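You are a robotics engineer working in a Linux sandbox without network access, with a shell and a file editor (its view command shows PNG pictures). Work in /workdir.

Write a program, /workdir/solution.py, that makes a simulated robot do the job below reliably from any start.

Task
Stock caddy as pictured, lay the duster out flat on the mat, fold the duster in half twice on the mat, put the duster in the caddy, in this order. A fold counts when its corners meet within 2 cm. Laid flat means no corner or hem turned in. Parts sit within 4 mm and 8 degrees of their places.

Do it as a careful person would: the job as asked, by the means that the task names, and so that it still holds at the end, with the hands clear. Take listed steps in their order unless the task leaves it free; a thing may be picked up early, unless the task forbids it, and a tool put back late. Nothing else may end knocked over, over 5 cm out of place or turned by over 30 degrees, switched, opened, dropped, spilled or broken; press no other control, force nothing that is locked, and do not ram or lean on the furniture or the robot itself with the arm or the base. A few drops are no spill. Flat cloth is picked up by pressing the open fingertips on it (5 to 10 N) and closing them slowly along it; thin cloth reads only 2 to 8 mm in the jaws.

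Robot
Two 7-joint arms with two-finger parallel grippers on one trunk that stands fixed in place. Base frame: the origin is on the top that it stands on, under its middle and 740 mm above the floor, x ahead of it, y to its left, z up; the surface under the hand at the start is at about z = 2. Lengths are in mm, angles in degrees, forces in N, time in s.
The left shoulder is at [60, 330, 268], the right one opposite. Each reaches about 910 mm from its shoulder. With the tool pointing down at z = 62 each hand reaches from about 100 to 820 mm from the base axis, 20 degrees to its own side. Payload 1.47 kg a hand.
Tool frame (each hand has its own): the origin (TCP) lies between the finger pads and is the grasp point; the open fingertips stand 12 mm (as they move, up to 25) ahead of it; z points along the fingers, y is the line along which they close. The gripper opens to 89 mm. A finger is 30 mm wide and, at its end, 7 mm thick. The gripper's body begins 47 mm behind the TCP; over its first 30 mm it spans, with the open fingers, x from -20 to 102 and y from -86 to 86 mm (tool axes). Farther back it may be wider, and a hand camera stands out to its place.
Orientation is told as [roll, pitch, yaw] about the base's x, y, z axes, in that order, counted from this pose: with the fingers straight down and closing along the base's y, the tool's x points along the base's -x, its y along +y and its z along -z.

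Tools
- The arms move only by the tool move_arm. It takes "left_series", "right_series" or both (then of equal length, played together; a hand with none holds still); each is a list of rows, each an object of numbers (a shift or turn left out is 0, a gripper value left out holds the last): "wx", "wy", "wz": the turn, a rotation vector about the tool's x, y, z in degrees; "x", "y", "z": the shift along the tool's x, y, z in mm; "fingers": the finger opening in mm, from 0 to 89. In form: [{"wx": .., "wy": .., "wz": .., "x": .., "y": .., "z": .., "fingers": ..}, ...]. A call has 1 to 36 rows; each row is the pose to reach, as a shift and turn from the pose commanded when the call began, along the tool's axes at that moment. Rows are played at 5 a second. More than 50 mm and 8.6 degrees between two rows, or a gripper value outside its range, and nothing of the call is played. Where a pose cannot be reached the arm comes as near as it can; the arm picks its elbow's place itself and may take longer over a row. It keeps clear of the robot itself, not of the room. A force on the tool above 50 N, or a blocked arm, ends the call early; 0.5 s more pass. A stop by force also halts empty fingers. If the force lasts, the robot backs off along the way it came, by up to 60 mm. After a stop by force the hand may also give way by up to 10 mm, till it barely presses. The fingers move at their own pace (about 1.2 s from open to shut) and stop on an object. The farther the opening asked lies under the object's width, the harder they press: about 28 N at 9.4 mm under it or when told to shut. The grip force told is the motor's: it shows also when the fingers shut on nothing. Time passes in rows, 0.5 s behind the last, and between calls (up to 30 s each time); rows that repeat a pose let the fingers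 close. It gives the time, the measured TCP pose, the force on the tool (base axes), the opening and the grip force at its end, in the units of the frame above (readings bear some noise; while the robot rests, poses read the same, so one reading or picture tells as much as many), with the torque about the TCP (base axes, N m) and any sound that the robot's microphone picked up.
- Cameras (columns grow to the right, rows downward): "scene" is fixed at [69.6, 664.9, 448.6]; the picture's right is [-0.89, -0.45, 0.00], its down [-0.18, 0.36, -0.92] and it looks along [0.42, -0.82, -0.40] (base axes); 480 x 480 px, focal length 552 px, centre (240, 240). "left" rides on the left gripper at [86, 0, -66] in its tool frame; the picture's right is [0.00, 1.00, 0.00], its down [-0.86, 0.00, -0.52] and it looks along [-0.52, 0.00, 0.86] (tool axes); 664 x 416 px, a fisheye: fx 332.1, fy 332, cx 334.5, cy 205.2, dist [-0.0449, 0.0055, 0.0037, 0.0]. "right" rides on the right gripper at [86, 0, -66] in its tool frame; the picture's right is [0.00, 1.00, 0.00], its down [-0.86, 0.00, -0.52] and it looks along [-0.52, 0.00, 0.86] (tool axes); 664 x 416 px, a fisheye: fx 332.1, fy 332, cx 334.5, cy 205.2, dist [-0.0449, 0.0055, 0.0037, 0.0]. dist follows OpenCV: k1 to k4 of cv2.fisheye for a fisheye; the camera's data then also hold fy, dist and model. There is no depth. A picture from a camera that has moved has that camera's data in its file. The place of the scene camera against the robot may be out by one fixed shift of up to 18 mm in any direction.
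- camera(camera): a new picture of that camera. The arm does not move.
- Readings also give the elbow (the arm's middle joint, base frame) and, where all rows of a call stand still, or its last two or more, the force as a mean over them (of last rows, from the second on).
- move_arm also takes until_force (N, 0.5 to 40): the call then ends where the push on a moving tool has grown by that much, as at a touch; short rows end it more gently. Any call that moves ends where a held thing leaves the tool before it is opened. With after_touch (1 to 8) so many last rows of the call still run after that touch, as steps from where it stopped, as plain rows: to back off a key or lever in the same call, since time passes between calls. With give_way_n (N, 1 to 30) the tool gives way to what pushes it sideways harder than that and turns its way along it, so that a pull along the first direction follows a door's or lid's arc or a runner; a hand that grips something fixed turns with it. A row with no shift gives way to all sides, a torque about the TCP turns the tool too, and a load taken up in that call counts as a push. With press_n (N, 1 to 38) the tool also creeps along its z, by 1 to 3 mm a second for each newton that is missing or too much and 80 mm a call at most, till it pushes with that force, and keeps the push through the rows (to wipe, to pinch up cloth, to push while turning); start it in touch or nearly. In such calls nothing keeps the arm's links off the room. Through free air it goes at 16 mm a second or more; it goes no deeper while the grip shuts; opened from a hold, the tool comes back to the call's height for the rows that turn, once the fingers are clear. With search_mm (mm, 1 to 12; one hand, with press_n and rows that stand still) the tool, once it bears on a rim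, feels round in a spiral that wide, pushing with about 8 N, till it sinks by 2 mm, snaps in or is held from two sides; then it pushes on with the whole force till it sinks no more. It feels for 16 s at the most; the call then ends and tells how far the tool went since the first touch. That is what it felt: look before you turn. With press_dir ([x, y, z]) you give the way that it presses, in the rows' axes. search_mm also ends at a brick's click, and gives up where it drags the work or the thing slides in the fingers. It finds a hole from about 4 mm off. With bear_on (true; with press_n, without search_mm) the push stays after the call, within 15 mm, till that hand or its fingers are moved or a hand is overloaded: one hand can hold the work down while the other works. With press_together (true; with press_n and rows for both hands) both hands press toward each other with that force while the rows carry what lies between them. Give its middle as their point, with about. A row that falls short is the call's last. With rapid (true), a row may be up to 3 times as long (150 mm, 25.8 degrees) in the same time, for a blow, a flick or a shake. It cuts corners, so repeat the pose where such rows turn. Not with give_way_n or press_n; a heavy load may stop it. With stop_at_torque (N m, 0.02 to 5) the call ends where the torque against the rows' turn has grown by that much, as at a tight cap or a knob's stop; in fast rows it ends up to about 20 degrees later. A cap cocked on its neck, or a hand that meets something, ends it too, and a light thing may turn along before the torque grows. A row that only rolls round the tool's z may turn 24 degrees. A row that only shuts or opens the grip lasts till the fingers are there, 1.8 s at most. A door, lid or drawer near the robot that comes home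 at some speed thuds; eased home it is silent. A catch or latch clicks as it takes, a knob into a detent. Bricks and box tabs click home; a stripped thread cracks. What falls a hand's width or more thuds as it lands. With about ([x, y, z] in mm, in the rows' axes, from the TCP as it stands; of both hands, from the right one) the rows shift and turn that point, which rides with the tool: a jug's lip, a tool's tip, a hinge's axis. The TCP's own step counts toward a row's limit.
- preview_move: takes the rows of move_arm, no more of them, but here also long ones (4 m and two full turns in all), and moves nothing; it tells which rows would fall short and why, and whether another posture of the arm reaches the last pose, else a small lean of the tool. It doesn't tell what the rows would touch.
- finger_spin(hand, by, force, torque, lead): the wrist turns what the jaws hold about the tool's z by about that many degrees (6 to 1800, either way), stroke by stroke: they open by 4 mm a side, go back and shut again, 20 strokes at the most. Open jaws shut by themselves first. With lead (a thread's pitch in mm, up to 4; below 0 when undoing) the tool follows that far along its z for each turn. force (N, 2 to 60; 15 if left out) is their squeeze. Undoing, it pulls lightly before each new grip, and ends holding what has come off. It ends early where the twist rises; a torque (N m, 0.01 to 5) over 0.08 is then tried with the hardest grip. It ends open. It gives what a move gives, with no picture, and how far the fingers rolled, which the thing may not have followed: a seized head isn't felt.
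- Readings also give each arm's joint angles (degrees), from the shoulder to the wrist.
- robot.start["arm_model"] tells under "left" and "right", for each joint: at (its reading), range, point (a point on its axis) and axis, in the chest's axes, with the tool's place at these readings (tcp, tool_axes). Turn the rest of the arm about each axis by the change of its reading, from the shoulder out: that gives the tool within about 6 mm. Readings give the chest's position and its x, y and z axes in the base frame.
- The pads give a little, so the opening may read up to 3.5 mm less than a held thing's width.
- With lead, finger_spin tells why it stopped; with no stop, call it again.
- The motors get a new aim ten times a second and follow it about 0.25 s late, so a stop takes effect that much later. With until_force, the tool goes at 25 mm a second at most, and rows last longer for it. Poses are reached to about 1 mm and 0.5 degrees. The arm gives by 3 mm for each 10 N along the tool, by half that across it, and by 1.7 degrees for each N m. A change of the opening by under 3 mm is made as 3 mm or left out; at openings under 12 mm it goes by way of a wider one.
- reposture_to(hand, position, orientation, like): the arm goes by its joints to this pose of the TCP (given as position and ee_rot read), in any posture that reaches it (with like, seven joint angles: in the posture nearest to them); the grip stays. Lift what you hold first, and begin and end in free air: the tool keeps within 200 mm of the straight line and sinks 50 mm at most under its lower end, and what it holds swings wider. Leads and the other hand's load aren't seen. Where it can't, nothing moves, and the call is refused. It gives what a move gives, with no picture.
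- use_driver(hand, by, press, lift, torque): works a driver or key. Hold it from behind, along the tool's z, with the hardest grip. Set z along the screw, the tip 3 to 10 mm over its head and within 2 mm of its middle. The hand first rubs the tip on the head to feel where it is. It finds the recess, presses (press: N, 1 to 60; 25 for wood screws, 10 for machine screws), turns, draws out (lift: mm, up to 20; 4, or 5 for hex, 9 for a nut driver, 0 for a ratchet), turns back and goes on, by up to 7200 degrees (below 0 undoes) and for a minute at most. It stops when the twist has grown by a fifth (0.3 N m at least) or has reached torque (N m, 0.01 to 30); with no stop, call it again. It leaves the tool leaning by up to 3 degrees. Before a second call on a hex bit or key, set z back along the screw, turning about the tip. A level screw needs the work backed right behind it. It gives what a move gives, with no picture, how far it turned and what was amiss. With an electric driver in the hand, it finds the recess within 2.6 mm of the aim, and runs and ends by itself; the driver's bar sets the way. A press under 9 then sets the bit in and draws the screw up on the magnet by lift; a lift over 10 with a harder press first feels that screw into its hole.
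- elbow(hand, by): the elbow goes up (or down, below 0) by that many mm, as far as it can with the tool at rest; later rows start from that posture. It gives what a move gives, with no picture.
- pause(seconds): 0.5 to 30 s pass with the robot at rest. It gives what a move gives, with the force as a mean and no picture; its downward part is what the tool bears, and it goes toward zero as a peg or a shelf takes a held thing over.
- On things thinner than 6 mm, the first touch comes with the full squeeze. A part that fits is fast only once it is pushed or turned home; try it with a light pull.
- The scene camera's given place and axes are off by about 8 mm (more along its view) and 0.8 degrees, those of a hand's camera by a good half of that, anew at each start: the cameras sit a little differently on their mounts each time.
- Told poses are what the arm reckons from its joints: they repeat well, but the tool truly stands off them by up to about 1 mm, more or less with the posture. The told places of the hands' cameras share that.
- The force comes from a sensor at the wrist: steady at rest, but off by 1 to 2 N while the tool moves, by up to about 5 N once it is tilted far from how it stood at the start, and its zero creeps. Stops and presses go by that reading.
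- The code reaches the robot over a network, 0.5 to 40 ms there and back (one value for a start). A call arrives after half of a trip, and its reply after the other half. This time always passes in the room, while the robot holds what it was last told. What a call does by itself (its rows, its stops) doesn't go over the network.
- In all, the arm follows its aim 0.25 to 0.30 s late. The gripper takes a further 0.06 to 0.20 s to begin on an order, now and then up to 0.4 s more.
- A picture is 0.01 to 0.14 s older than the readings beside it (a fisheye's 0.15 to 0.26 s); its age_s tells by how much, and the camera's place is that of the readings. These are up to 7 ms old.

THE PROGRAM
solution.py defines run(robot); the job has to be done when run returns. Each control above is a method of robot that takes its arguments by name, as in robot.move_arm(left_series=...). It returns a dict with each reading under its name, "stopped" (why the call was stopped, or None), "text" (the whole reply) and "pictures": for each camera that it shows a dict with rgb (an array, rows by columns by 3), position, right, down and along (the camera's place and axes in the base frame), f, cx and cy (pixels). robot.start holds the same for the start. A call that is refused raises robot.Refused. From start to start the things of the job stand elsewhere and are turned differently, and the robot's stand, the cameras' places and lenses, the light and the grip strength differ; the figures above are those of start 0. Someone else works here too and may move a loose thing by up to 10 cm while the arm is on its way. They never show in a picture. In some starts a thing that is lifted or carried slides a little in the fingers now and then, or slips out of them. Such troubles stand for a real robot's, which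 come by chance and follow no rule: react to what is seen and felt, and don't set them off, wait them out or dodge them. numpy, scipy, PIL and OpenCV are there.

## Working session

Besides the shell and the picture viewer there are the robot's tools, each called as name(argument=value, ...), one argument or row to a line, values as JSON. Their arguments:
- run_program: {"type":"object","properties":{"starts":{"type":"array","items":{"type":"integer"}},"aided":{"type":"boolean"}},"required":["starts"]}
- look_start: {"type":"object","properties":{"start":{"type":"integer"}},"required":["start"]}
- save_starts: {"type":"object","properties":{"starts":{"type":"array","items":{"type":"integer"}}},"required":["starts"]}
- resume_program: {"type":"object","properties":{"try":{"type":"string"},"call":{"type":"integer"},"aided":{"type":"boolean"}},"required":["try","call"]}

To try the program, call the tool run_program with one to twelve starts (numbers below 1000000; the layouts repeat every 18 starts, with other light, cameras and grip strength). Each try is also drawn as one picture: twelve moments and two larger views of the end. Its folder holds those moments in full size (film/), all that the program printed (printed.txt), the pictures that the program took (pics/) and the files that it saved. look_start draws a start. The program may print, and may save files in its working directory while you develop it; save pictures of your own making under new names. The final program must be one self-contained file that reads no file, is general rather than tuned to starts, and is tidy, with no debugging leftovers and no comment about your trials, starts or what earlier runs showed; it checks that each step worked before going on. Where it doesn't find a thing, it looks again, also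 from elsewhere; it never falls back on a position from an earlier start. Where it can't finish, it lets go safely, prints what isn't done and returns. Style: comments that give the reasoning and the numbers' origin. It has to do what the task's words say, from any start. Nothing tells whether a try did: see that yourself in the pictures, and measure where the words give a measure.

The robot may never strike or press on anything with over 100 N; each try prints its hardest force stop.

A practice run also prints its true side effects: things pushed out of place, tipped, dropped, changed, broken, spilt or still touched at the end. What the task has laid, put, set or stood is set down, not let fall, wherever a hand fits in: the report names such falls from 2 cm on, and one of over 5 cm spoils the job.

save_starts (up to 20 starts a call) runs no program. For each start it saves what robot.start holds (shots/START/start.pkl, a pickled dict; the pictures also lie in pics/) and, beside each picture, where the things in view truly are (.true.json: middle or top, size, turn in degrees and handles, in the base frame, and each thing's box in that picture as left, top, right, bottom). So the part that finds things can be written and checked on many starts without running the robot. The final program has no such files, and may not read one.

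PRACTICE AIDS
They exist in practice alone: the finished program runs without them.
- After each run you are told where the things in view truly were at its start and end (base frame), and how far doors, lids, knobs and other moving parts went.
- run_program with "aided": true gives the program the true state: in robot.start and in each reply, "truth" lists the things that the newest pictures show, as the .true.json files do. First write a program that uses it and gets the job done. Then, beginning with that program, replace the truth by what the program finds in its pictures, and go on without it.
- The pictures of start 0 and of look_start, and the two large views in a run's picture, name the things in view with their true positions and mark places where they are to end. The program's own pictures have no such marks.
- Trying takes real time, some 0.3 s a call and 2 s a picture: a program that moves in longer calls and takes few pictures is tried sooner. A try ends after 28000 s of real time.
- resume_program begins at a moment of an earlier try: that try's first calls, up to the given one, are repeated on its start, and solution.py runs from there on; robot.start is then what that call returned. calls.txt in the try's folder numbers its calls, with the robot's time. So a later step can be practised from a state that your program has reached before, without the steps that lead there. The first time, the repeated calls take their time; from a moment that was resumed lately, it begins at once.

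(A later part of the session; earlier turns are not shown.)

```bash
cd /workdir && cat dev/q0_*.py
```

```text
# ---------------------------------------------------------------------------------------------
# Laying the duster flat on the mat
# ---------------------------------------------------------------------------------------------

class Flattener(Opener):
    """Takes the last ridges out of the open duster and draws it onto the mat."""

    def place(self):
        """Where its middle is to lie: near the mat's, but with its corner clear of the right arm's column."""
        corner = self.bench.mat.world((-SIDE / 2, -SIDE / 2))
        return self.bench.mat.world(np.full(2, np.clip(110 - self.arms.radius("right", corner), 6, 24)))

    def on_mat(self, points):
        return (np.abs(self.bench.mat.local(points)) < MAT_SIZE / 2 - 3).all()

    def stretch_plans(self, sheet, hem):
        """Ways to press on both corners of a hem and draw them out and apart, till they face the other two."""
        corners = np.roll(sheet.quad, -hem, axis=0)
        # A corner may have no more than its flap free, so the fingertips stand at its very edge.
        points = [sheet.inside(corner + 14 * unit(far - corner), 7.0) for corner, far in (corners[:2], corners[1::-1])]
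        along = unit(corners[2] - corners[3])
        forward = -leftward(along)

        def stations(way, twists, hem_middle, lean):
            line = way * (points[1] - points[0])
            start = Pair(np.mean(points, axis=0), heading(line), np.linalg.norm(line), 0, twists)
            angle = wrap(heading(way * along), start.heading)
            # The fingers end 10 mm farther apart than the hem lets them, slipping on it, so that it is taut.
            end = Pair(hem_middle - 7 * forward, angle, SIDE - 28 + 10, 0,
                       {h: twist + start.heading - angle for h, twist in twists.items()})
            return [pair.touching(lean_toward(forward, lean)) for pair in (start, end)]

        for way, twists, drag, lean in product((1, -1), twist_choices(), (30, 20, 10, 3), (0, 15)):
            hem_middle = corners[2:].mean(0) + (SIDE + drag) * forward
            if drag < 5 or not self.on_mat(sheet.outline) or self.on_mat(hem_middle + 4 * forward):
                plan = partial(stations, way, twists, hem_middle, lean)
                yield drag / 10 - lean / 20, plan, plan

    def stretch(self, sheet, hem):
        """Gives where the duster then lies, or None if the hands have no room for it."""
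        plan = self.best(self.stretch_plans(sheet, hem), 0.0)
        log('STRETCH',hem,plan and [{h[0]:p.position[:2].astype(int).tolist() for h,p in st.items()} for st in plan()])  #DBG
        if not plan:
            return None
        self.slide(*plan())
        return middle_of(plan()[1]) - SIDE / 2 * bearing(90 * hem)

    def draw_plans(self, sheet):
        """Ways to draw the open duster toward its place. Drawn from straight ahead of its middle, it doesn't turn."""
        def room(shift):
            return self.bench.room(at_height(sheet.outline[::20] + shift, 0.0))

        whole = self.place() - sheet.box[:2]
        least = min(room(0), room(whole), 3) - 3
        toward_arm = self.arms.base["right"] - self.place()
        for shift in whole * list(product((1, 0.6, 0), (1, 0.6, 0.3, 0))):
            # The way along x counts double: there is more room for it before the duster is beside an arm.
            gain = np.abs(shift) @ (2, 1) / (np.abs(whole) @ (2, 1))
            if gain < 0.15 or min(room(share * shift) for share in np.linspace(0, 1, 9)) < least:
                continue
            ahead = shift / np.abs(Frame(0, 0, sheet.box.angle).local(shift)).max()
            for lead, hand, yaw, lean in product((120, 95, 70), HANDS, range(0, 360, 60), (0, 20)):
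                start = touching(sheet.middle + lead * ahead, yaw, lean_toward(toward_arm, lean))
                start = self.arms.unwound(hand, start)
                stations = [{hand: start}, {hand: start.moved(at_height(shift, 0.0))}]
                merit = 2 * gain + lead / 30 - lean / 60 - abs(start.yaw - self.arms.aim[hand].yaw) / 600
                yield merit, stations.copy, stations

    def draw(self, sheet):
        """Gives where the duster then lies, or None if it can't be drawn onto the mat as it is.

        Its right hem has to be on the mat already. The mat's edge turns out what is tucked under behind that.
        """
        leading = self.bench.mat.local(sheet.quad[[0, 3]])[:, 1].max()
        if self.on_mat(sheet.outline) or leading > MAT_SIZE[1] / 2 - 8:
            return None
        stations = self.best(self.draw_plans(sheet), 0.0)
        log('DRAW',stations and [{h[0]:p.position[:2].astype(int).tolist() for h,p in st.items()} for st in stations])  #DBG
        if not stations:
            return None
        self.slide(*stations)
        return sheet.middle + middle_of(stations[1]) - middle_of(stations[0])

    def iron_plans(self, sheet, k):
        """Ways to stand the shut fingertips on a corner's diagonal, just inside a flap of three strips."""
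        outward = bearing(sheet.box.angle - 45 + 90 * k)
        tip = next((corner.point for corner in sheet.corners if dist(corner.point, sheet.quad[k]) < 40),
                   sheet.box.world(np.sign(sheet.box.local(sheet.quad[k])) * sheet.size / 2))
        for hand, side, inset in product(HANDS, (1, -1), (68, 80)):
            # With this lean the inner finger bears the push and the outer one skims the cloth.
            start = touching(tip - inset * outward, heading(outward) - 90 * side, lean_toward(outward, 2.0))
            start = self.arms.unwound(hand, start)
            end = start.moved(at_height(OPEN / 2 * outward, tip_reach(OPEN) - tip_reach(0)))
            merit = -inset / 12 - abs(start.yaw - self.arms.aim[hand].yaw) / 300
            yield merit, [{hand: end}, {hand: start}].copy, (hand, start, side)

    def iron(self, sheet, corners):
        """Hold the cloth down with one finger and sweep the other out over each corner, which turns out a flap
        that lies on top. Gives where the duster lies, or None if the hands have room at none of them."""
        plans = [plan for k in corners if (plan := self.best(self.iron_plans(sheet, k), OPEN))]
        if corners: log('IRON',''.join(map(str,corners)),[(h[0],p.position[:2].astype(int).tolist(),int(p.yaw)) for h,p,_ in plans] or None)  #DBG
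        for hand, start, side in plans:
            self.approach({hand: start}, 0.0, ())
            self.arms.press({hand: finger_rows(0.0, [0, 0, *np.linspace(12, OPEN, 14), OPEN], -side)}, PIN_FORCE)
            show(self.arms,hand,'  ironed')  #DBG
            self.rise([hand])
        return sheet.middle if plans else None

    def remedies(self, sheet, head):
        """What may help the duster as it shows, best first: (name, how often it is worth trying, step).

        Stretching takes out ridges, which cost up to a quarter of its area, but nothing that is turned in.
        """
        if head is not None and sheet.share > 0.75:
            yield "head", 1, partial(self.stretch, sheet, head)
        turned_in = [k for k in range(4) if (sheet.blunt[k] > 20 or not sheet.sharp[k]) and sheet.blunt[k] < 65]
        if sheet.share > 0.8:
            yield "iron", 1, partial(self.iron, sheet, turned_in)
        if sheet.share > 0.88:
            yield "draw", 3, partial(self.draw, sheet)
        if sheet.share > 0.85 and self.on_mat(sheet.middle):
            # Where a whole strip is turned in, the rectangle is short instead of the corner blunt.
            lack = sheet.blunt + np.maximum(SIDE - sheet.size, 0).sum()
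            doubtful = partial(self.iron, sheet, [k for k in range(4) if k in turned_in or lack[k] > 22])
            if turned_in:
                yield "iron", 2, doubtful
            if all(sheet.sharp):
                # A hem is drawn taut itself, and less firmly the two that it pulls along.
                short = np.maximum(SIDE - 8 - sheet.hems, 0)
                hems = sorted(range(4), key=lambda k: -short[k] - 0.7 * (short[k - 1] + short[k - 3]))
                for hem in hems:
                    yield hem, 1, partial(self.stretch, sheet, hem)
                yield "iron", 3, doubtful
                yield "shortest", 1, partial(self.stretch, sheet, hems[0])

    def smooth(self, sheet):
        """Work on the duster that was just laid for as long as that may help; gives the last sight of it."""
        tried = Counter()
        head = None if self.tail is None else round(heading(-self.tail) / 90) % 4
        while not (sheet.is_flat() and self.on_mat(sheet.outline)):
            for name, most, step in self.remedies(sheet, head):
                if tried[name] < most and (middle := step()) is not None:
                    tried[name] += 1
                    break
            else:
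                break
            sheet = self.look(middle)
        return sheet

    def lay_flat(self, middle, folded):
        """Work on the duster till it shows flat on the mat; gives that sight of it."""
        for _ in range(14):
            try:
                sheet = self.smooth(self.look(middle))
                if sheet.is_flat() and self.on_mat(sheet.outline):
                    return sheet
                middle = sheet.middle
                middle, folded = self.unfold(sheet) if folded else self.open_further(sheet), False
            except Trouble as why:
                print(f"Trying again: {why}")
                log('TROUBLE',why)  #DBG
                self.set_down()
        raise Trouble("the duster would not lie flat on the mat")
```

```bash
cd /workdir && cat dev/p9_*.py
```

```text
# ---------------------------------------------------------------------------------------------
# Opening the duster
# ---------------------------------------------------------------------------------------------

TRAIL_LEAN = 20.0   # the fingers point back along cloth that they draw, so it isn't kinked at their tips
HEM_SPAN = SIDE - 2 * INSET
FLAP = 13.0         # a hem pinched at the inset hangs this far out of the jaws
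HANG_Z = 335.0      # held beside two corners, the cloth hangs 245 mm down; held anyhow, up to this much
HANG_AT = np.array([335.0, 90.0])  # here it can be turned round clear of the leaflet and the arms
TO_MAT = -90        # the course from the free part of the table to the mat

# A place to pinch, the corner of the outline that it lies in if there is a clean one, and what it promises.
Hold = namedtuple("Hold", "point tip corner merit")


class Pair(namedtuple("Pair", "middle heading span splay twists")):
    """Two hands on one line of the cloth, which runs with that heading from the right hand to the left one.

    They lean apart by `splay` to make room for their wrists; `twists` are their yaws less the heading.
    """

    def hands(self, lean):
        along = bearing(self.heading)
        return {h: (self.middle + side * self.span / 2 * along, self.heading + self.twists[h],
                    np.add(lean, lean_toward(-side * along, self.splay))) for h, side in SIDES.items()}

    def touching(self, lean=(0.0, 0.0)):
        return {h: touching(*place) for h, place in self.hands(lean).items()}

    def at(self, z, shift=(0.0, 0.0), lean=(0.0, 0.0)):
        return {h: tips_at(point + shift, z, yaw, tilt) for h, (point, yaw, tilt) in self.hands(lean).items()}

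    def lifted(self):
        """The pair as it is carried: with some slack, and less the 15 mm a side that splayed fingers stand inward."""
        return self._replace(span=0.95 * (self.span - 30 * (self.splay > 0)))


def twist_choices():
    """A hand pinches the same pleat with its camera on either side."""
    return [dict(zip(HANDS, halves)) for halves in product((0.0, 180.0), repeat=2)]


class Opener(ClothHands):
    """Opens the heap.

    Hung taut from two places and drawn down over the table, the cloth shows its own corners at the tail end.
    Hung from two of those, it lies open.
    """

    def __init__(self, bench):
        super().__init__(bench)
        self.tail = None         # the direction in which the part that hung lowest was laid
        self.sound_head = False  # whether the hem opposite is known to have nothing turned in
        self.chance = np.random.default_rng(0)  # breaks ties, so that a hold that fails isn't tried for ever

    def take(self, station, inward):
        """Pinch the cloth up; a hand that stays empty tries again, wider and farther inside."""
        empty = self.pinch(station)
        if empty:
            self.release(empty)
            again = {h: station[h].moved(at_height(4 * unit(inward - station[h].position[:2]), 0.0)) for h in empty}
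            self.pinch(again, WIDE_PINCH, holding=set(station) - set(empty))
        if not all(self.holds(hand, FIRM_PLEAT) for hand in station):
            raise Trouble("the fingers came up empty")

    def holds_on(self, sheet):
        corners = [corner for corner in sheet.corners if corner.flaw < 3.0]
        places = [(corner.point, corner) for corner in corners]
        places += [(tip, None) for tip in sheet.tips() if all(dist(tip, corner.point) > 30 for corner in corners)]
        for tip, corner in places:
            merit = 0.3 * self.chance.random()
            if corner:
                # A blunt corner of the open duster is turned in, and a pinch there would keep it so.
                merit += max(0.8 * min(3.5 - corner.flaw, 2.5) - 1.2 * (corner.blunt > 9 and sheet.share > 0.8), 0)
            if self.tail is not None:
                way = sheet.outline @ self.tail
                merit += 2.0 * sheet.hidden * (tip @ self.tail - way.min()) / np.ptp(way)
            yield Hold(sheet.inside(tip, INSET), tip, corner, merit)

    def trail_plans(self, sheet, holds):
        """Ways to hang the duster from one hand and draw it away from the robot, beside the leaflet."""
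        back = lean_toward((-1, 0), TRAIL_LEAN)

        def stations(hand, grip, quarter, far, lane):
            yaw = wrap(180 + quarter, self.arms.mid_yaw(hand, np.array([350, lane])))
            return [{hand: pose} for pose in (
                grip, grip.at_z(150), tips_at((180, lane), 375, yaw, back), tips_at((190, lane), 330, yaw, back),
                tips_at((far - 70, lane), 35, yaw, back / 2), tips_at((far, lane), 8, yaw))]

        for hold in holds:
            # In a heap no corner looks clean; what sticks out farthest is most likely one.
            merit = dist(hold.tip, sheet.middle) / 20 + hold.merit / 4 + hold.point[0] / 80
            inward = heading(sheet.middle - hold.point)
            for hand, quarter, lean, far, aside in product(HANDS, (0, 180), (0, 14, -14), (560, 510), (0, 50)):
                grip = touching(hold.point, inward + quarter, lean_toward(bearing(inward), lean))
                lane = max(self.bench.mat.y + self.bench.leaflet[1] + 60, 70) + aside
                plan = partial(stations, hand, self.arms.unwound(hand, grip), quarter, far, lane)
                yield merit + far / 100 - aside / 100 - abs(lean) / 20, plan, plan

    def trail(self, sheet, holds):
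        plan = self.best(self.trail_plans(sheet, holds))
        if not plan:
            raise Trouble("no hand can get at the duster")
        stations = plan()
        log('TRAIL',[{h:(p.position.astype(int).tolist(),int(p.yaw)) for h,p in st.items()} for st in (stations[0],stations[-1])])  #DBG
        self.take(stations[0], sheet.middle)
        self.tail = None
        self.carry(stations[1:3])
        self.arms.call("pause", seconds=0.5)
        pw(self.arms,'hanging')  #DBG
        self.carry(stations[3:])
        self.release(stations[0])
        self.tail, self.sound_head = np.array([-1.0, 0.0]), False
        return middle_of(stations[-1]) + 110 * self.tail

    def lift_stations(self, pair, goal):
        """From the pinch up to where the duster hangs free, with its line turned to the heading `goal`."""
        turn_by = wrap(goal - pair.heading)
        pair = pair._replace(heading=goal - turn_by)
        return [pair.touching(), pair.lifted().at(130.0), *(
            pair.lifted()._replace(heading=pair.heading + share * turn_by).at(
                130 + share * (HANG_Z - 130), share * (HANG_AT - pair.middle))
            for share in (1 / 3, 2 / 3, 1))]

    def pair_merit(self, sheet, first, second):
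        """How likely two holds are the ends of a hem that has the cloth on its left."""
        span, outward = dist(first.point, second.point), -leftward(unit(second.point - first.point))
        # What lies right of the line ends up as a flap; where it reaches far, the line is likely a diagonal.
        flap = sheet.share_beyond(first.point + INSET * outward, outward)
        across = np.interp(((sheet.outline - first.point) @ outward).max(), (40, 65), (0, 1))
        too_long = max(dist(first.tip, second.tip) - SIDE - 4, span - HEM_SPAN - 18, 0)
        # Where most of the cloth shows, a short hem has an end turned in.
        too_short = max(SIDE - 10 - dist(first.tip, second.tip), 0) * (sheet.share > 0.75)
        if span < 88 or flap > min(0.35 * sheet.share, 0.2):
            return None
        return (first.merit + second.merit + min(span, HEM_SPAN) / 60 - min(too_long / 8 + too_short / 10, 4)
                - 12 * flap - 2 * across)

    def pair_plans(self, sheet):
        """Ways to take the duster in both hands, with the course on which it is then laid."""
        for first, second in permutations(self.holds_on(sheet), 2):
            merit, line = self.pair_merit(sheet, first, second), second.point - first.point
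            if merit is None:
                continue
            # A pleat runs along the hem where that shows, and else along the line.
            hems = first.corner and first.corner.ahead, second.corner and -second.corner.behind
            in_line = [hem is not None and hem @ unit(line) > 0.7 for hem in hems]
            slants = [wrap(heading(hem) - heading(line)) if fits else 0.0 for hem, fits in zip(hems, in_line)]
            # Hung from both ends of a hem it will come down open; so then it is laid toward the mat.
            whole_hem = all(in_line) and sheet.share > 0.6 and abs(dist(first.tip, second.tip) - SIDE + 10) < 22
            # A hem known to be sound outweighs the tail's: the mat's edge will turn out what is tucked in there.
            sound = self.sound_head and self.tail is not None and leftward(unit(line)) @ self.tail > 0.7
            promise = 2 + (5.5 * sheet.hidden + 0.5) * (sound and sheet.share > 0.75)
            for way, halves, splay, to_mat in product((1, -1), twist_choices(), (0, 8, 16, 24), {False, whole_hem}):
                twists = {h: halves[h] + slant for h, slant in zip(("right", "left")[::way], slants)}
                pair = Pair(first.point + line / 2, heading(way * line), np.linalg.norm(line), splay, twists)
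                course = TO_MAT if to_mat else 90 - 90 * way
                turn_by = abs(wrap(course + 90 * way - pair.heading))
                if turn_by < 125 and (not to_mat or self.can_lay_on_mat(way, halves["left"], halves["right"])):
                    # A camera between the hands leaves fewer ways to lay the cloth down.
                    cramped = 0.3 * ((halves["left"] == 0) + (halves["right"] != 0))
                    yield (merit + promise * to_mat - splay / 16 - turn_by / 200 - cramped,
                           partial(self.lift_stations, pair, course + 90 * way), (pair, way, course))

    @cache
    def can_lay_on_mat(self, way, *twists):
        pair = Pair(HANG_AT, TO_MAT + 90 * way, HEM_SPAN + 8, 0, dict(zip(HANDS, twists)))
        return bool(self.best(self.lay_plans(pair, TO_MAT)))

    def lay_places(self, course):
        """Where a lay may end, with the merit of each place."""
        mat = self.bench.mat
        if course == TO_MAT:
            # A hem that lies on the table can't be drawn up the mat's edge, so it is put down beyond that.
            for x, over in product((20, 5, -10), (110, 85, 60, 160, 210)):
                yield x / 60 - abs(over - 110) / 100, mat.world((x, MAT_SIZE[1] / 2 - over))
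        else:
            for x, y in product(range(200, 560, 30), mat.y + np.arange(160, 500, 35)):
                # Both hands get at all four corners if its middle comes to lie near (400, 80).
                if (astray := (x, y) - 115 * bearing(course) - (400, 80))[0] ** 2 < 80 ** 2:
                    yield -np.linalg.norm(astray * (2, 1)) / 150, np.array([x, y])

    def lay_plans(self, pair, course):
        """Ways to draw the hanging duster down over the table, with room for its tail."""
        forward = bearing(course)
        back, ahead = lean_toward(-forward, TRAIL_LEAN), lean_toward(forward, 15.0)

        def stations(laid, travel, lean):
            # It comes down as fast as the hands go forward, and is then drawn on for what way is left.
            drop = min(travel - 25, 250 if abs(pair.span - HEM_SPAN) < 20 else 305)
            path = ((-travel, HANG_Z, lean * back), (5 - travel, drop, lean * back),
                    (drop - travel - 24, FLAP + 16, lean * back), (0, FLAP + 12, ahead),
                    # Dragged on, the flap would be turned in; so the hands come down backward, which turns it out.
                    (0, FLAP + 4, ahead), (-FLAP, 9, 0 * ahead))
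            return [pair.at(HANG_Z), *(laid.at(z, x * forward, tilt) for x, z, tilt in path)]

        for (merit, end), travel, lean, splay in product(self.lay_places(course), (340, 310, 285), (1, 0),
                                                         {0, 16, pair.splay}):
            # The tail needs room, and so does the stretching of the hem afterward.
            area = [end + x * forward + side * (pair.span / 2 + wider) * leftward(forward)
                    for x, wider in ((25 - travel, 0), (75 * (course != TO_MAT), 45 * (course == 0)))
                    for side in (-1, 1)]
            if self.bench.room(at_height(area, 0.0)) > 0:
                plan = partial(stations, pair._replace(middle=end, splay=splay), travel, lean)
                yield merit + travel / 70 + lean / 3 - splay / 12, plan, plan

    def lay(self, pair, way, course, sheet):
        stations = self.lift_stations(pair, course + 90 * way)
        log('PAIR way %d course %d span %.0f splay %d'%(way,course,pair.span,pair.splay),{h:(p.position[:2].astype(int).tolist(),int(p.yaw),near(self.arms,p.position)) for h,p in stations[0].items()})  #DBG
        self.take(stations[0], sheet.middle)
        self.tail = None
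        self.carry(stations[1:])
        span = pair.lifted().span
        span += self.tauten(340.0 - span)
        pw(self.arms,'hanging')  #DBG
        # Now that the line is taut, the pleats run along it.
        twists = {h: 180.0 * np.round(twist / 180) for h, twist in pair.twists.items()}
        plan = self.best(self.lay_plans(Pair(HANG_AT, course + 90 * way, span, pair.splay, twists), course))
        if not plan:
            raise Trouble("there is no room to lay the duster down")
        stations = plan()
        log('  lay',[{h[0]:p.position.astype(int).tolist() for h,p in st.items()} for st in (stations[1],stations[-1])])  #DBG
        self.carry(stations[1:2])
        self.arms.call("pause", seconds=0.7)
        self.carry(stations[2:5])
        self.carry(stations[5:], step=6.0)
        # Two single pleats read under 3.4 mm, and between them a hem that is all there comes taut at its length.
        self.sound_head = (course != TO_MAT and abs(span - HEM_SPAN) < 20
                           and max(map(self.arms.opening, HANDS)) < 3.4)
        self.release(HANDS)
        self.tail = -bearing(course)
        return middle_of(stations[-1]) + 100 * self.tail

    def open_further(self, sheet):
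        """One step toward an open duster; gives about where it then lies. A heap is too small for two hands."""
        plan = self.best(self.pair_plans(sheet)) if self.tail is not None or sheet.share > 0.3 else None
        return self.lay(*plan, sheet) if plan else self.trail(sheet, self.holds_on(sheet))

    def unfold(self, sheet):
        """Taken by its edges, a folded duster would stay folded; so its top layer is lifted by the middle."""
        points = sheet.box.world(np.array([(0, 0), (0, 30), (0, -30), (30, 0), (-30, 0)]))
        return self.trail(sheet, [Hold(point, sheet.middle, None, 0.0) for point in points])
```

```bash
cd /workdir && cat dev/p7_*.py dev/p8_*.py
```

```text
# ---------------------------------------------------------------------------------------------
# Seeing the duster
# ---------------------------------------------------------------------------------------------

SIDE = 274.0     # the duster is square; this is how it measures in a picture, lying flat
CLOTH_Z = 3.0    # the height of its outline where it lies flat
STRIP = 13.85    # it kinks in straight strips this wide, twenty to a side

# A corner of the outline: its two hems leave it `ahead` (counterclockwise) and `behind`, the cloth ends
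# `blunt` mm short of where they meet, and `flaw` is small where it looks like one of the cloth's own.
Corner = namedtuple("Corner", "point index ahead behind blunt flaw")


def duster_mask(view):
    return view.colour((36, 60), sat=(0.42, 1.0), val=(0.08, 9.0))


def find_duster(view):
    """The middle of the largest yellow patch on the table, or None."""
    found = patches(TABLE.draw(view, duster_mask(view), 15.0) > 0.5, 4000 / TABLE.cell ** 2)
    return TABLE.points[found[0]].mean(0) if found else None


class Sheet:
    """The duster as a view from above shows it: its outline and its corners."""

    def __init__(self, view, middle, z=CLOTH_Z):
        self.view = view
        self.grid = grid = Grid(middle - 300, middle + 300, 1.0)
        rgb = grid.draw(view, view.rgb, z)
        near = ndimage.binary_dilation(patches(grid.draw(view, duster_mask(view), z) > 0.5, 1)[0], iterations=4)
        # Red less blue, as a share of both, is 0.5 on the cloth in light and shade, and 0 on the table.
        yellow = ndimage.gaussian_filter((rgb[..., 0] - rgb[..., 2]) / (rgb[..., 0] + rgb[..., 2] + 0.02), 0.8)
        self.mask = ndimage.binary_fill_holes(patches(near & (yellow > 0.45 * np.median(yellow[near])), 1)[0])
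        self.share = float(self.mask.sum()) / SIDE ** 2
        self.hidden = float(np.interp(self.share, (0.9, 0.97), (1, 0)))  # how likely more than a tip is out of sight
        self.middle = grid.points[self.mask].mean(0)
        self.depth = ndimage.distance_transform_edt(self.mask)
        self.outline = self.evenly(grid.outline(self.mask))
        outward = -leftward(self.along(np.arange(len(self.outline)), 4))
        self.whole = view.sees(at_height(self.outline + 6 * outward, z)).mean() > 0.98
        # The smallest rectangle round it; of its four turns, the one nearest to the robot's own.
        centre, _, angle = cv2.minAreaRect(self.outline.astype(np.float32))
        self.box = Frame(*centre, wrap(angle, period=90))
        self.size = np.ptp(self.box.local(self.outline), axis=0)
        # What sticks out along its diagonals: far right, far left, near left and near right.
        self.quad = np.array([self.outline[np.argmax(self.outline @ bearing(self.box.angle + diagonal))]
                              for diagonal in (-45, 45, 135, 225)])
        # Hem 0 is the far one; the left, the near and the right one follow.
        self.hems = np.linalg.norm(np.roll(self.quad, -1, axis=0) - self.quad, axis=1)
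        # How far each of these falls short of the rectangle's corner, along both sides together.
        self.blunt = (self.size - np.abs(2 * self.box.local(self.quad))).sum(1) / 2
        self.corners = self.find_corners()
        self.sharp = [any(c.flaw < 2.3 and c.blunt < 9 and dist(c.point, tip) < 14 for c in self.corners)
                      for tip in self.quad]

    @staticmethod
    def evenly(points):
        """A closed outline, smoothed, counterclockwise and with a point every mm."""
        points = ndimage.gaussian_filter1d(points, 1.2, axis=0, mode="wrap")
        if np.sum(leftward(points) * np.roll(points, -1, 0)) < 0:
            points = points[::-1]
        points = np.vstack([points, points[:1]])
        way = np.concatenate([[0], np.cumsum(np.linalg.norm(np.diff(points, axis=0), axis=1))])
        return np.column_stack([np.interp(np.arange(0, way[-1], 1.0), way, points[:, k]) for k in range(2)])

    def at(self, index):
        return self.outline[np.asarray(index, int) % len(self.outline)]

    def along(self, index, span=8):
        return unit(self.at(np.add(index, span)) - self.at(np.subtract(index, span)))

    def inside(self, point, inset):
        """The place nearest to a point that lies so far inside the outline."""
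        deep = self.grid.points[self.depth >= min(inset, self.depth.max())]
        return deep[np.argmin(np.linalg.norm(deep - point, axis=1))]

    def share_beyond(self, point, direction):
        """How much of the cloth's area shows beyond a point, in that direction."""
        return float(np.sum((self.grid.points[self.mask][::16] - point) @ direction > 0)) * 16 / SIDE ** 2

    def tips(self):
        """Where the outline sticks out: the corners of its hull."""
        hull = cv2.convexHull(self.outline.astype(np.float32))
        return cv2.approxPolyDP(hull, 6.0, True)[:, 0].astype(float)

    def bends(self, span):
        """By how much the outline turns left at each of its points, from `span` before it to `span` after."""
        index = np.arange(len(self.outline))
        before, after = self.along(index - span, span - 1), self.along(index + span, span - 1)
        bend = np.degrees(np.arctan2(np.sum(leftward(before) * after, 1), np.sum(before * after, 1)))
        return ndimage.gaussian_filter1d(bend, span / 3.5, mode="wrap")

    def line(self, first, last):
        """The line through a stretch of outline: a point, the direction and how far the stretch strays."""
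        points = self.at(np.arange(min(first, last), max(first, last)))
        middle = points.mean(0)
        direction = np.linalg.svd(points - middle, full_matrices=False)[2][0]
        direction *= np.sign(direction @ (self.at(last) - self.at(first)))
        return middle, direction, float(np.std((points - middle) @ leftward(direction)))

    def find_corners(self):
        """The outline's convex bends, best first: sharp ones, and at a coarser scale those with a curled tip."""
        found = []
        for span, near, far, tip, penalty in ((7, 5, 32, 2.0, 0.0), (24, 24, 70, 17.0, 0.8)):
            bend = self.bends(span)
            for k in np.flatnonzero((bend > 45) & (bend == ndimage.maximum_filter1d(bend, 4 * span, mode="wrap"))):
                (a, u, stray_a), (b, v, stray_b) = self.line(k + near, k + far), self.line(k - near, k - far)
                angle = np.degrees(np.arccos(np.clip(u @ v, -1, 1)))
                if 40 < angle < 135:
                    point = a + u * np.linalg.solve(np.column_stack([u, -v]), b - a)[0]
                    blunt = np.linalg.norm(self.at(np.arange(k - near - 3, k + near + 4)) - point, axis=1).min()
                    flaw = abs(angle - 90) / 12 + max(blunt - tip, 0) / 1.5 + max(stray_a, stray_b) + penalty
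                    found.append(Corner(point, int(k), u, v, float(blunt), float(flaw)))
        corners = []
        for corner in sorted(found, key=lambda corner: corner.flaw):
            if all(dist(corner.point, better.point) > 28 for better in corners):
                corners.append(corner)
        return corners

    def is_flat(self):
        """Whether it shows all of its square. The least that can be turned in, one strip or a corner cut that
        far back, shortens a side or blunts a corner; a ridge leaves a notch in the outline."""
        notch = (self.size / 2 - np.abs(self.box.local(self.outline))).min(1)
        self.dbg=(self.hems.round(),self.blunt.round(),notch.max().round(1),''.join('.S'[int(v)] for v in self.sharp))  #DBG
        square = self.hems.min() > SIDE - 16 and self.blunt.max() < 16 and notch.max() < 12
        return self.whole and square and all(self.sharp)


# ---------------------------------------------------------------------------------------------
# Handling the duster
# ---------------------------------------------------------------------------------------------

PINCH = 30.0        # the opening from which a pleat is pinched up beside a hem
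WIDE_PINCH = 41.0   # from this one, three strips wide, the two strips nearest to the middle rise
PINCH_FORCE = 8.0   # within the 5 to 10 N advised
PIN_FORCE = 5.0     # one fingertip holds the cloth down with this while the other moves
LIGHT_FORCE = 3.0   # enough for the fingertips to take the cloth along
INSET = 22.0        # this far inside a hem, both open fingertips stand on the cloth
SIDES = {"left": 1, "right": -1}
CLEAR_Z = 110.0     # an empty hand passes over the duster at this height
FIRM_PLEAT = 1.55   # a pleat reads 2 mm in the jaws; what reads less is a bare edge, and slips


def tips_at(point, z, yaw, lean=(0.0, 0.0)):
    """The pose that has the shut fingertips at height z over a point."""
    pose = Pose(at_height(point, z), yaw, lean)
    return pose.moved(-tip_reach(0) * pose.axes[:, 2])


def touching(point, yaw, lean=(0.0, 0.0)):
    """The pose that has the fingertips on the cloth; leaning, they stand on one end of their 30 mm edge."""
    pose = tips_at(point, CLOTH_Z, yaw, lean)
    return pose.moved(15 * pose.axes[:, 0] * np.clip(10 * pose.axes[2, 0], -1, 1))


def closing(opening):
    """The openings, 3 mm apart, by which fingertips on the cloth gather a whole number of strips from each side.

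    Gathering more would raise the next strip on one side only, and the pleat would be off its line.
    """
    end = opening % (2 * STRIP)
    if end < 12:
        return [*np.arange(opening - 3, 11, -3), 6.0, 0.0, 0.0, 0.0]
    return [*np.linspace(opening, end, int(opening - end) // 3 + 1)[1:], end, end, end]


def finger_rows(opening, openings, still=0):
    """Rows that slide the fingers over the cloth; `still` is the side of the tool's y whose finger stays put.

    The tool follows fingertips that draw back as they open. The tiny shifts make the rows timed; plain ones
    would move the fingers at full speed.
    """
    return [{"fingers": float(f), "y": still * float(opening - f) / 2,
             "z": max(tip_reach(opening) - tip_reach(f), 0.0) + 0.01 * k} for k, f in enumerate(openings)]


def middle_of(station):
    return np.mean([pose.position[:2] for pose in station.values()], axis=0)


class ClothHands:
    """The moves that all work on the duster is made of. A station is a pose for each hand that takes part."""

    def __init__(self, bench):
        self.bench, self.arms = bench, bench.arms

    def leeway(self, stations, opening=PINCH):
        """How far a series of stations stays from the arms' limits, the furniture and the other arm."""
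        arms, margins = self.arms, []
        # A hand that holds the cloth can't unwind its wrist on the way.
        wound = {h: arms.unwound(h, pose).yaw - pose.yaw for h, pose in stations[0].items()}
        between = [{h: a[h].toward(b[h], share) for h in a} for a, b in zip(stations, stations[1:])
                   for share in np.linspace(0, 1, 2 + int(dist(middle_of(a), middle_of(b)) // 25))[1:-1]]
        for station in stations + between:
            margins.append(arms.gap(**{h: station.get(h, self.bench.parking(h)) for h in HANDS}))
            for hand, pose in station.items():
                points = hand_points(pose, opening)
                margins += [arms.ease(hand, pose), self.bench.room(points), self.bench.caddy_room(points),
                            WRIST_RANGE - abs(pose.yaw + wound[hand] - arms.mid_yaw(hand, pose.position))]
            if min(margins) < 0:
                break
        return min(margins)

    def best(self, plans, opening=PINCH):
        """Of (merit, stations, plan), the plan of most merit that the arms have room for, or None.

        Checking the room takes time, so `stations` is a function that gives them, if any. 20 mm of room is plenty.
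        """
        most, chosen = -np.inf, None
        for merit, stations, plan in sorted(plans, key=lambda plan: -plan[0]):
            if merit > most and (series := stations()) and (room := self.leeway(series, opening)) > 0:
                if merit - max(20 - room, 0) / 10 > most:
                    most, chosen = merit - max(20 - room, 0) / 10, plan
        return chosen

    def viewpoint(self, hand, eye):
        """The pose for a view from `eye`, or from near it, that is clear of all else and needs least turning."""
        options = []
        for aside in ((0, 0, 0), (70, 0, 0), (70, -70, 0), (70, 70, 0), (140, 0, 0), (140, -100, 0)):
            for yaw in range(0, 360, 15):
                # With this tilt what lies under the camera shows above the picture's middle, clear of the fingers.
                tilt = 23.0 + np.degrees(bearing(yaw) @ aside[:2] / eye[2])
                pose = self.arms.unwound(hand, camera_pose(eye + aside, yaw, tilt))
                options.append((abs(pose.yaw - self.arms.aim[hand].yaw) + 3 * np.linalg.norm(aside)
                                + 30 * max(30 - self.leeway([{hand: pose}], OPEN), 0), pose))
        return min(options, key=lambda option: option[0])[1]

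    def look(self, middle, height=430.0, z=CLOTH_Z):
        """The duster, seen from straight above; where it isn't, the mat and the table beside it are tried."""
        places = [self.bench.mat.world(place) for place in ((0, 0), (0, 350), (-60, -300), (200, 400))]
        sheet = None
        for _ in range(3 + len(places)):
            hand = "left" if middle[1] > -260 and self.arms.radius("left", middle) > 260 else "right"
            self.bench.park(other(hand))
            self.bench.move(hand, self.viewpoint(hand, at_height(middle, height)), CLEAR_Z, fingers=OPEN)
            view = self.bench.look(hand)
            found = find_duster(view)
            if found is not None:
                sheet = Sheet(view, found, z)
                if dist(sheet.middle, middle[:2]) < (100 if sheet.whole else 15):
                    break
                middle = sheet.middle
            elif places:
                middle, height = places.pop(0), 480.0
        if not sheet:
            raise Trouble("the duster was not found")
        pw(self.arms,'LOOK %.2f'%sheet.share)  #DBG
        log('   ',sheet.is_flat(),*sheet.dbg,np.array(sheet.box).round(),sheet.size.round(),[round(c.flaw,1) for c in sheet.corners if c.flaw<5])  #DBG
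        return sheet

    def approach(self, station, opening, holding):
        """Bring the hands down until their fingertips touch the cloth; gives the torques felt before that."""
        arms = self.arms
        if not holding:
            for hand in set(HANDS) - set(station):
                self.bench.park(hand)
            # Each hand may stand where the other has to go; then one clears out first.
            if len(station) == 2 and max(arms.gap(**{h: station[h].at_z(CLEAR_Z)}) for h in HANDS) < 60:
                self.bench.park("left")
        for hand in sorted(station, key=lambda h: -arms.gap(**{h: station[h]})):
            self.bench.move(hand, station[hand].at_z(CLEAR_Z), CLEAR_Z, fingers=opening)
            arms.square_up(hand)
        arms.go_both({h: [pose.moved(UP * 45)] for h, pose in station.items()})
        arms.call("pause", seconds=0.5)
        idle = {h: arms.torque(h) for h in station}
        for hand, pose in station.items():
            arms.follow({hand: [pose.moved(UP * -8)]}, step=5.0, until_force=2.5)
        return idle

    def pinch(self, station, opening=PINCH, holding=()):
        """Press the open fingertips on the cloth and close them along it; gives the hands that stayed empty."""
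        arms = self.arms
        self.level(self.approach(station, opening, holding), opening)
        arms.press(dict.fromkeys(station, finger_rows(opening, closing(opening))), PINCH_FORCE)
        self.shut(station)
        return [hand for hand in station if not self.holds(hand, FIRM_PLEAT)]

    def shut(self, hands):
        """Take the push off the fingertips, so that they drag no more cloth along, and shut them on the pleat."""
        arms = self.arms
        o=[arms.opening(h) for h in hands]  #DBG
        arms.follow({h: [arms.aim[h].moved(UP * 2)] for h in hands})
        arms.follow({h: [arms.aim[h].moved(UP * z) for z in (0, 0, 0, 2, 3)] for h in hands}, fingers=0)
        pw(arms,'pinched %s from %s'%([arms.opening(h) for h in hands],o))  #DBG

    def level(self, idle, opening):
        """Tilt the pressing hands till both fingertips bear.

        A third of a degree lifts one of them off; across a step between layers it takes several degrees.
        """
        arms = self.arms
        tilts, steps, turned = (dict.fromkeys(idle, value) for value in (0.0, 0.0, False))
        L=[]  #DBG
        for _ in range(6):
            arms.press({h: [{"wx": tilt}] * 3 for h, tilt in tilts.items()}, PINCH_FORCE)
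            for h in idle:
                # The load's lever, as a share of the way from the middle to a fingertip.
                uneven = (arms.torque(h) - idle[h]) @ arms.aim[h].axes[:, 0] * 1000 / PINCH_FORCE / (opening / 2 + 3)
                L.append('%s%.1f'%(h[0],uneven))  #DBG
                tilts[h] = 0.0
                if abs(uneven) > 0.5:
                    turned[h] |= uneven * steps[h] < 0
                    size = np.clip(abs(steps[h]) * (0.5 if turned[h] else 2.0), 0.35, 2.0)
                    tilts[h] = steps[h] = float(size * np.sign(uneven))
            if not any(tilts.values()):
                break
        log('  level',*L)  #DBG

    def holds(self, hand, least=0.9):
        return self.arms.opening(hand) > least

    def carry(self, stations, step=28.0):
        self.arms.go_both({h: [station[h] for station in stations] for h in stations[0]}, step=step)
        if not all(self.holds(hand) for hand in stations[0]):
            raise Trouble("the duster slipped out")

    def rise(self, hands):
        self.arms.go_both({h: [self.arms.aim[h].at_z(max(CLEAR_Z, self.arms.aim[h].position[2]))] for h in hands})

    def release(self, hands, opening=40.0):
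        """Open the fingers lightly pressed on the cloth, which spreads the pleat out again."""
        self.arms.press(dict.fromkeys(hands, [{"fingers": f} for f in (0.0, 0.0, opening)]), LIGHT_FORCE)
        pw(self.arms,'released')  #DBG
        self.rise(hands)

    def tauten(self, most):
        """Draw the hands apart, by `most` at most, until the cloth between them is just taut; gives by how much."""
        arms = self.arms
        before = arms.aim["left"].position - arms.aim["right"].position
        along, gained = at_height(unit(before[:2]), 0.0), 0.0
        arms.call("pause", seconds=0.5)
        slack = (arms.force("right") - arms.force("left")) @ along / 2
        for _ in range(4):
            arms.follow({h: [arms.aim[h].moved(side * (most - gained) / 2 * along)] for h, side in SIDES.items()},
                        step=4.0, until_force=2.0)
            stopped = arms.stopped
            arms.call("pause", seconds=0.5)
            gained = (arms.aim["left"].position - arms.aim["right"].position - before) @ along
            tension = (arms.force("right") - arms.force("left")) @ along / 2 - slack
            log('  taut %.0f + %.0f of %.0f tension %.1f (%.1f)'%(before@along,gained,most,tension,slack),bool(stopped))  #DBG
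            # The sensor errs by as much while the tool moves, so only a pull that lasts at rest counts.
            if tension > 0.6 or not stopped:
                break
        # The two arms give by 0.3 mm for each newton.
        return gained - 2.0 - 0.6 * tension

    def set_down(self):
        """After a mishap: lay down whatever still hangs from a hand, and let go of it there."""
        arms = self.arms
        for hand in sorted(HANDS, key=lambda h: arms.opening(h) < 20 and self.holds(h)):
            now = arms.aim[hand]
            if arms.opening(hand) < 20 and self.holds(hand) and now.position[2] > 60:
                ends = [tips_at(now.position[:2] + reach * bearing(way), 15.0, now.yaw)
                        for reach in (0.8 * now.position[2], 0.4 * now.position[2], 0.0) for way in range(0, 360, 30)]
                if arms.opening(other(hand)) > 20:
                    with suppress(Trouble):
                        self.bench.park(other(hand))
                arms.follow({hand: [next((end for end in ends if self.leeway([{hand: end}]) > 15), ends[-1])]})
            arms.set_fingers([hand], max(arms.opening(hand) // 1, 40.0))
            arms.follow({hand: [arms.aim[hand].at_z(max(CLEAR_Z, arms.aim[hand].position[2]))]})

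    def slide(self, start, end):
        """Press the shut fingertips on the cloth and draw it over the table, from one station to another."""
        arms = self.arms
        self.approach(start, 0.0, ())
        arms.press({h: [{"z": 0.0}] * 2 for h in start}, LIGHT_FORCE)
        shifts = {h: end[h].position - start[h].position for h in start}
        count = min(int(max(map(np.linalg.norm, shifts.values())) // 12) + 1, 35)
        shares = [*np.arange(1, count + 1) / count, 1.0]
        arms.press({h: arms.rows(h, [arms.aim[h].moved(shifts[h] * share) for share in shares]) for h in start},
                   LIGHT_FORCE)
        pw(arms,'slid %s %s'%(arms.stopped,[arms.force(h) for h in start]))  #DBG
        self.rise(start)
```

```bash
cd /workdir && cat dev/p0_*.py dev/p1_*.py
```

```text
"""Stock the cleaning caddy, lay the duster flat, fold it twice and put it in the caddy.

Lengths are in mm, angles in degrees, forces in N, all in the base frame.
"""
from collections import Counter, namedtuple
from contextlib import suppress
from functools import cache, partial
from itertools import permutations, product

import cv2
import numpy as np
from scipy import ndimage
from scipy.optimize import least_squares, minimize
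from scipy.spatial.transform import Rotation

HANDS = ("left", "right")
UP = np.array([0.0, 0.0, 1.0])


class Trouble(Exception):
    """A step that did not work out."""


def other(hand):
    return "left" if hand == "right" else "right"


def unit(v):
    v = np.asarray(v, float)
    return v / (np.linalg.norm(v, axis=-1, keepdims=True) + 1e-12)


def dist(a, b):
    return float(np.linalg.norm(np.subtract(a, b)))


def heading(v):
    return float(np.degrees(np.arctan2(v[1], v[0])))


def bearing(angle):
    """The level unit vector with that heading."""
    return np.array([np.cos(np.radians(angle)), np.sin(np.radians(angle))])


def leftward(v):
    """A level vector turned by a quarter turn to the left."""
    v = np.asarray(v, float)
    return np.stack([-v[..., 1], v[..., 0]], -1)


def wrap(angle, about=0.0, period=360.0):
    return about + (angle - about + period / 2) % period - period / 2


def at_height(xy, z):
    xy = np.asarray(xy, float)[..., :2]
    return np.concatenate([xy, np.broadcast_to(z, xy.shape[:-1])[..., None]], -1)


def turn(vector):
    """The rotation matrix of a rotation vector in degrees."""
    return Rotation.from_rotvec(np.asarray(vector, float), degrees=True).as_matrix()


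# ---------------------------------------------------------------------------------------------
# Poses and motion
# ---------------------------------------------------------------------------------------------

TOOL_DOWN = np.diag([-1.0, 1.0, -1.0])    # the tool's axes at roll = pitch = yaw = 0
CAMERA_AT = np.array([86.0, 0.0, -66.0])  # a hand camera in its tool frame
CAMERA_TILT = 31.0                        # it looks this far across the tool's z
ROW_TURN = 8.0                            # a row may turn 8.6 degrees
WRIST_RANGE = 165.0                       # the last joint ends at 175 degrees
OPEN = 89.0
# From the arm model: the sixth joint lies 247 mm behind the TCP and 76 mm aside, toward the base,
# and the elbow's range lets it be 139 to 648 mm from the shoulder.
WRIST_BEHIND, WRIST_OFFSET, STRETCH = 247.0, 76.0, (135.0, 640.0)
SHOULDER_Z, UPPER_ARM, FOREARM = 268.0, 298.0, 351.0


class Pose(namedtuple("Pose", "position yaw lean")):
    """A tool pose: fingers down, turned by yaw, then leant by a level rotation vector."""

    def __new__(cls, position, yaw, lean=(0.0, 0.0)):
        return super().__new__(cls, np.array(position, float), float(yaw), np.array(lean, float))

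    @property
    def axes(self):
        return turn([*self.lean, 0.0]) @ turn([0.0, 0.0, self.yaw]) @ TOOL_DOWN

    @classmethod
    def from_axes(cls, position, axes):
        pivot = np.cross(-UP, axes[:, 2])
        angle = np.degrees(np.arctan2(np.linalg.norm(pivot), -axes[2, 2]))
        lean = angle * unit(pivot)
        return cls(position, heading(-(turn(-lean) @ axes)[:, 0]), lean[:2])

    def moved(self, shift):
        return Pose(self.position + shift, self.yaw, self.lean)

    def at(self, position):
        return Pose(position, self.yaw, self.lean)

    def at_z(self, z):
        return self.at(at_height(self.position, z))

    def toward(self, other, share):
        return Pose(*(a + share * (b - a) for a, b in zip(self, other)))


def lean_toward(direction, angle):
    """The lean that makes the fingers point that far toward a level direction."""
    return -angle * leftward(unit(np.asarray(direction)[:2]))


def camera_pose(camera, yaw, tilt=CAMERA_TILT):
    """The tool pose that puts its camera at a point; with the full tilt it looks straight down."""
    pose = Pose(camera, yaw, lean_toward(bearing(yaw), -tilt))
    return pose.moved(-pose.axes @ CAMERA_AT)


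def tip_reach(opening):
    """How far the fingertips stand ahead of the TCP: 12 when open, 25 when shut, along an arc."""
    return float(np.interp(opening, [0, 20, 40, 60, 75, 89], [25.0, 24.5, 23.0, 20.0, 16.5, 12.0]))


class Arms:
    """Both arms, driven by absolute poses; keeps the newest readings."""

    def __init__(self, robot):
        self.robot = robot
        self.reading = dict(robot.start)
        self.stopped = None
        self.base = {h: np.array(robot.start["arm_model"][h]["point"][0][:2]) for h in HANDS}
        self.aim = {h: self.pose(h) for h in HANDS}  # the pose last commanded, which rows count from

    def call(self, control, **arguments):
        if time.time()-T0>CAP: raise TimeUp  #DBG
        try:
            reply = getattr(self.robot, control)(**arguments)
        except self.robot.Refused as why:
            raise Trouble(f"{control} was refused: {why}") from None
        self.reading.update(reply)
        self.stopped = reply["stopped"]
        return reply

    def opening(self, hand):
        return self.reading[hand + "_opening"]

    def squeeze(self, hand):
        return self.reading[hand + "_finger_force"]

    def force(self, hand):
        return np.array(self.reading[hand + "_force"])

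    def torque(self, hand):
        return np.array(self.reading[hand + "_ft_torque"])

    def radius(self, hand, point):
        return dist(point[:2], self.base[hand])

    def mid_yaw(self, hand, point):
        """The yaw that has the last joint in mid-range: the camera faces away from the arm's base."""
        return heading(point[:2] - self.base[hand]) + (180.0 if hand == "left" else -180.0)

    def wrist(self, hand, point, yaw):
        """About how far from its middle the last joint stands at such a pose."""
        return abs(wrap(yaw - self.mid_yaw(hand, np.asarray(point))))

    def stretch(self, hand, pose):
        """How far the upright arm's sixth joint is from its shoulder."""
        flange = pose.position - WRIST_BEHIND * pose.axes[:, 2]
        return float(np.hypot(self.radius(hand, flange) - WRIST_OFFSET, flange[2] - SHOULDER_Z))

    def ease(self, hand, pose):
        """How far a pose is from the limits of the upright arm, in mm or degrees; below 0 it is beyond one."""
        flange, stretch = pose.position - WRIST_BEHIND * pose.axes[:, 2], self.stretch(hand, pose)
        return min(self.radius(hand, flange) - 160, stretch - STRETCH[0], STRETCH[1] - stretch,
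                   WRIST_RANGE - self.wrist(hand, flange, pose.yaw))

    def drawn_in(self, hand, pose):
        """The pose, moved toward the arm's base as far as it takes to reach it at its height."""
        inward = at_height(unit(self.base[hand] - pose.position[:2]), 0.0)
        while self.stretch(hand, pose) > STRETCH[1] and self.radius(hand, pose.position) > 400:
            pose = pose.moved(3 * inward)
        return pose

    def drawn_out(self, hand, pose):
        """The pose, moved away from the arm's base till the elbow can bend far enough for it."""
        outward = at_height(unit(pose.position[:2] - self.base[hand]), 0.0)
        while self.stretch(hand, pose) < STRETCH[0] + 4:
            pose = pose.moved(2 * outward)
        return pose

    def spheres(self, hand, pose):
        """Middles and radii of spheres round the upright arm; the joints' housings stand out sideways."""
        shoulder = at_height(self.base[hand], SHOULDER_Z)
        flange = pose.position - WRIST_BEHIND * pose.axes[:, 2]
        outward = at_height(unit((flange - shoulder)[:2]), 0.0)
        wrist = flange - WRIST_OFFSET * unit(outward - pose.axes[:, 2] * (outward @ pose.axes[:, 2]))
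        stretch, line = dist(wrist, shoulder), unit(wrist - shoulder)
        along = np.clip((stretch ** 2 + UPPER_ARM ** 2 - FOREARM ** 2) / (2 * stretch), -UPPER_ARM, UPPER_ARM)
        elbow = shoulder + along * line + np.sqrt(UPPER_ARM ** 2 - along ** 2) * np.cross(line, np.cross(UP, outward))
        middles = [*np.linspace(shoulder, shoulder - UP * 200, 3), *np.linspace(shoulder, elbow, 4)[1:],
                   *np.linspace(elbow, wrist, 5)[1:], *np.linspace(flange, pose.position, 4),
                   *(pose.position + pose.axes @ part for part in (CAMERA_AT, (0, 45, -50), (0, -45, -50)))]
        return np.array(middles), np.array([140, 65, 65, 100, 100, 110, 70, 70, 70, 90, 55, 55, 55, 30, 35, 40, 40])

    def gap(self, **poses):
        """The room between the arms, with the hands at these poses or else where they are."""
        (a, ra), (b, rb) = (self.spheres(h, poses.get(h, self.aim[h])) for h in HANDS)
        return float((np.linalg.norm(a[:, None] - b, axis=2) - ra[:, None] - rb).min())

    def pose(self, hand):
        """The measured pose. Its yaw counts whole turns, so that no move winds past the wrist's stop."""
        axes = Rotation.from_euler("xyz", self.reading[hand + "_ee_rot"], degrees=True).as_matrix()
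        pose = Pose.from_axes(self.reading[hand + "_position"], axes @ TOOL_DOWN)
        joint = self.reading[hand + "_joint angles"][6] * (1 if hand == "left" else -1)
        return Pose(pose.position, wrap(pose.yaw, self.mid_yaw(hand, pose.position) + joint), pose.lean)

    def unwound(self, hand, pose):
        return Pose(pose.position, wrap(pose.yaw, self.mid_yaw(hand, pose.position)), pose.lean)

    def rows(self, hand, poses, fingers=None):
        now = self.aim[hand]
        back = now.axes.T
        rows = []
        for pose in poses:
            shift = back @ (pose.position - now.position)
            twist = Rotation.from_matrix(back @ pose.axes).as_rotvec(degrees=True)
            row = dict(zip(("x", "y", "z", "wx", "wy", "wz"), map(float, (*shift, *twist))))
            rows.append(row if fingers is None else dict(row, fingers=float(fingers)))
        return rows

    def follow(self, paths, step=45.0, fingers=None, **options):
        """Move through way poses, {hand: [pose, ...]}, `step` mm a row; two hands keep in step."""
        tracks = {h: [self.aim[h]] for h in paths}
        for goals in zip(*paths.values()):
            legs = {h: (tracks[h][-1], self.unwound(h, goal)) for h, goal in zip(paths, goals)}
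            count = int(np.ceil(max(max(
                dist(a.position, b.position) / step,
                np.hypot(b.yaw - a.yaw, dist(a.lean, b.lean) * 1.1) / ROW_TURN, 0.01)
                for a, b in legs.values())))
            for h, (a, b) in legs.items():
                tracks[h] += [a.toward(b, k / count) for k in range(1, count + 1)]
        tracks = {h: track[1:] for h, track in tracks.items()}
        while True:
            # A call has 36 rows at most, and its turn must stay under half a revolution.
            count = min(36, *(len(track) for track in tracks.values()))
            while any(abs(track[count - 1].yaw - track[0].yaw) > 150 for track in tracks.values()):
                count -= 1
            series = {h + "_series": self.rows(h, track[:count], fingers) for h, track in tracks.items()}
            self.call("move_arm", **series, **options)
            ends = {h: track[count - 1] for h, track in tracks.items()}
            tracks = {h: track[count:] for h, track in tracks.items()}
            self.track_aims(ends)
            if self.stopped or any(self.missed(h, end) for h, end in ends.items()):
                return False
            if not any(tracks.values()):
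                return True

    def track_aims(self, goals):
        """The arm ends up to 1 mm beside its aim, at random; so trust the goal, unless it gave up on it."""
        for hand, goal in goals.items():
            now = self.pose(hand)
            goal = Pose(goal.position, wrap(goal.yaw, now.yaw), goal.lean)
            off = self.stopped or dist(now.position, goal.position) > 4 or self.missed(hand, goal)
            self.aim[hand] = goal.toward(now, 1.0 if off else 0.2)

    def missed(self, hand, goal):
        now = self.pose(hand)
        twist = np.degrees(Rotation.from_matrix(now.axes.T @ goal.axes).magnitude())
        return dist(now.position, goal.position) > 8 or twist > 4

    def go(self, hand, *poses, **options):
        self.go_both({hand: poses}, **options)

    def go_both(self, paths, **options):
        if not self.follow(paths, **options):
            raise Trouble(f"{' and '.join(paths)} hand did not arrive: {self.stopped or 'out of reach'}")

    def can_reach(self, hand, *poses):
        """Ask the robot whether the way through these poses is open to the arm."""
        track = [self.aim[hand]]
        for pose in poses:
            a, b = track[-1], self.unwound(hand, pose)
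            count = int(abs(b.yaw - a.yaw) // 60) + 1
            track += [a.toward(b, k / count) for k in range(1, count + 1)]
        reply = self.robot.preview_move(**{hand + "_series": self.rows(hand, track[1:])})
        return "fall short" not in reply["text"]

    def square_up(self, hand, tolerance=30.0):
        """Undo the elbow's drift, which brings joints to their stops and swings the wrist toward the other arm."""
        joints, pose = self.reading[hand + "_joint angles"], self.aim[hand]
        if max(abs(joints[2]), abs(joints[4])) > tolerance:
            side = 1 if hand == "left" else -1
            upright = [-side * heading(pose.position[:2] - self.base[hand]), 0.0, 0.0, joints[3], 0.0, joints[5],
                       side * (pose.yaw - self.mid_yaw(hand, pose.position))]
            angles = Rotation.from_matrix(pose.axes @ TOOL_DOWN).as_euler("xyz", degrees=True)
            t=self.reading['t']  #DBG
            try:
                self.call("reposture_to", hand=hand, position=pose.position.tolist(), orientation=angles.tolist(),
                          like=[float(angle) for angle in upright])
            except Trouble as why:
                log(why)  #DBG
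                return
            show(self,hand,'squared from %s in %.1f'%(np.round(joints),self.reading['t']-t))  #DBG
            self.track_aims({hand: pose})

    def set_fingers(self, hands, opening, **options):
        self.call("move_arm", **{h + "_series": [{"fingers": float(opening)}] for h in hands}, **options)

    def press(self, rows, force, **options):
        """Play rows, {hand: [row, ...]}, while the tools press along their z; they end where that took them."""
        reply = self.call("move_arm", **{h + "_series": rows[h] for h in rows}, press_n=force, **options)
        self.aim.update({h: self.pose(h) for h in rows})
        return reply
```

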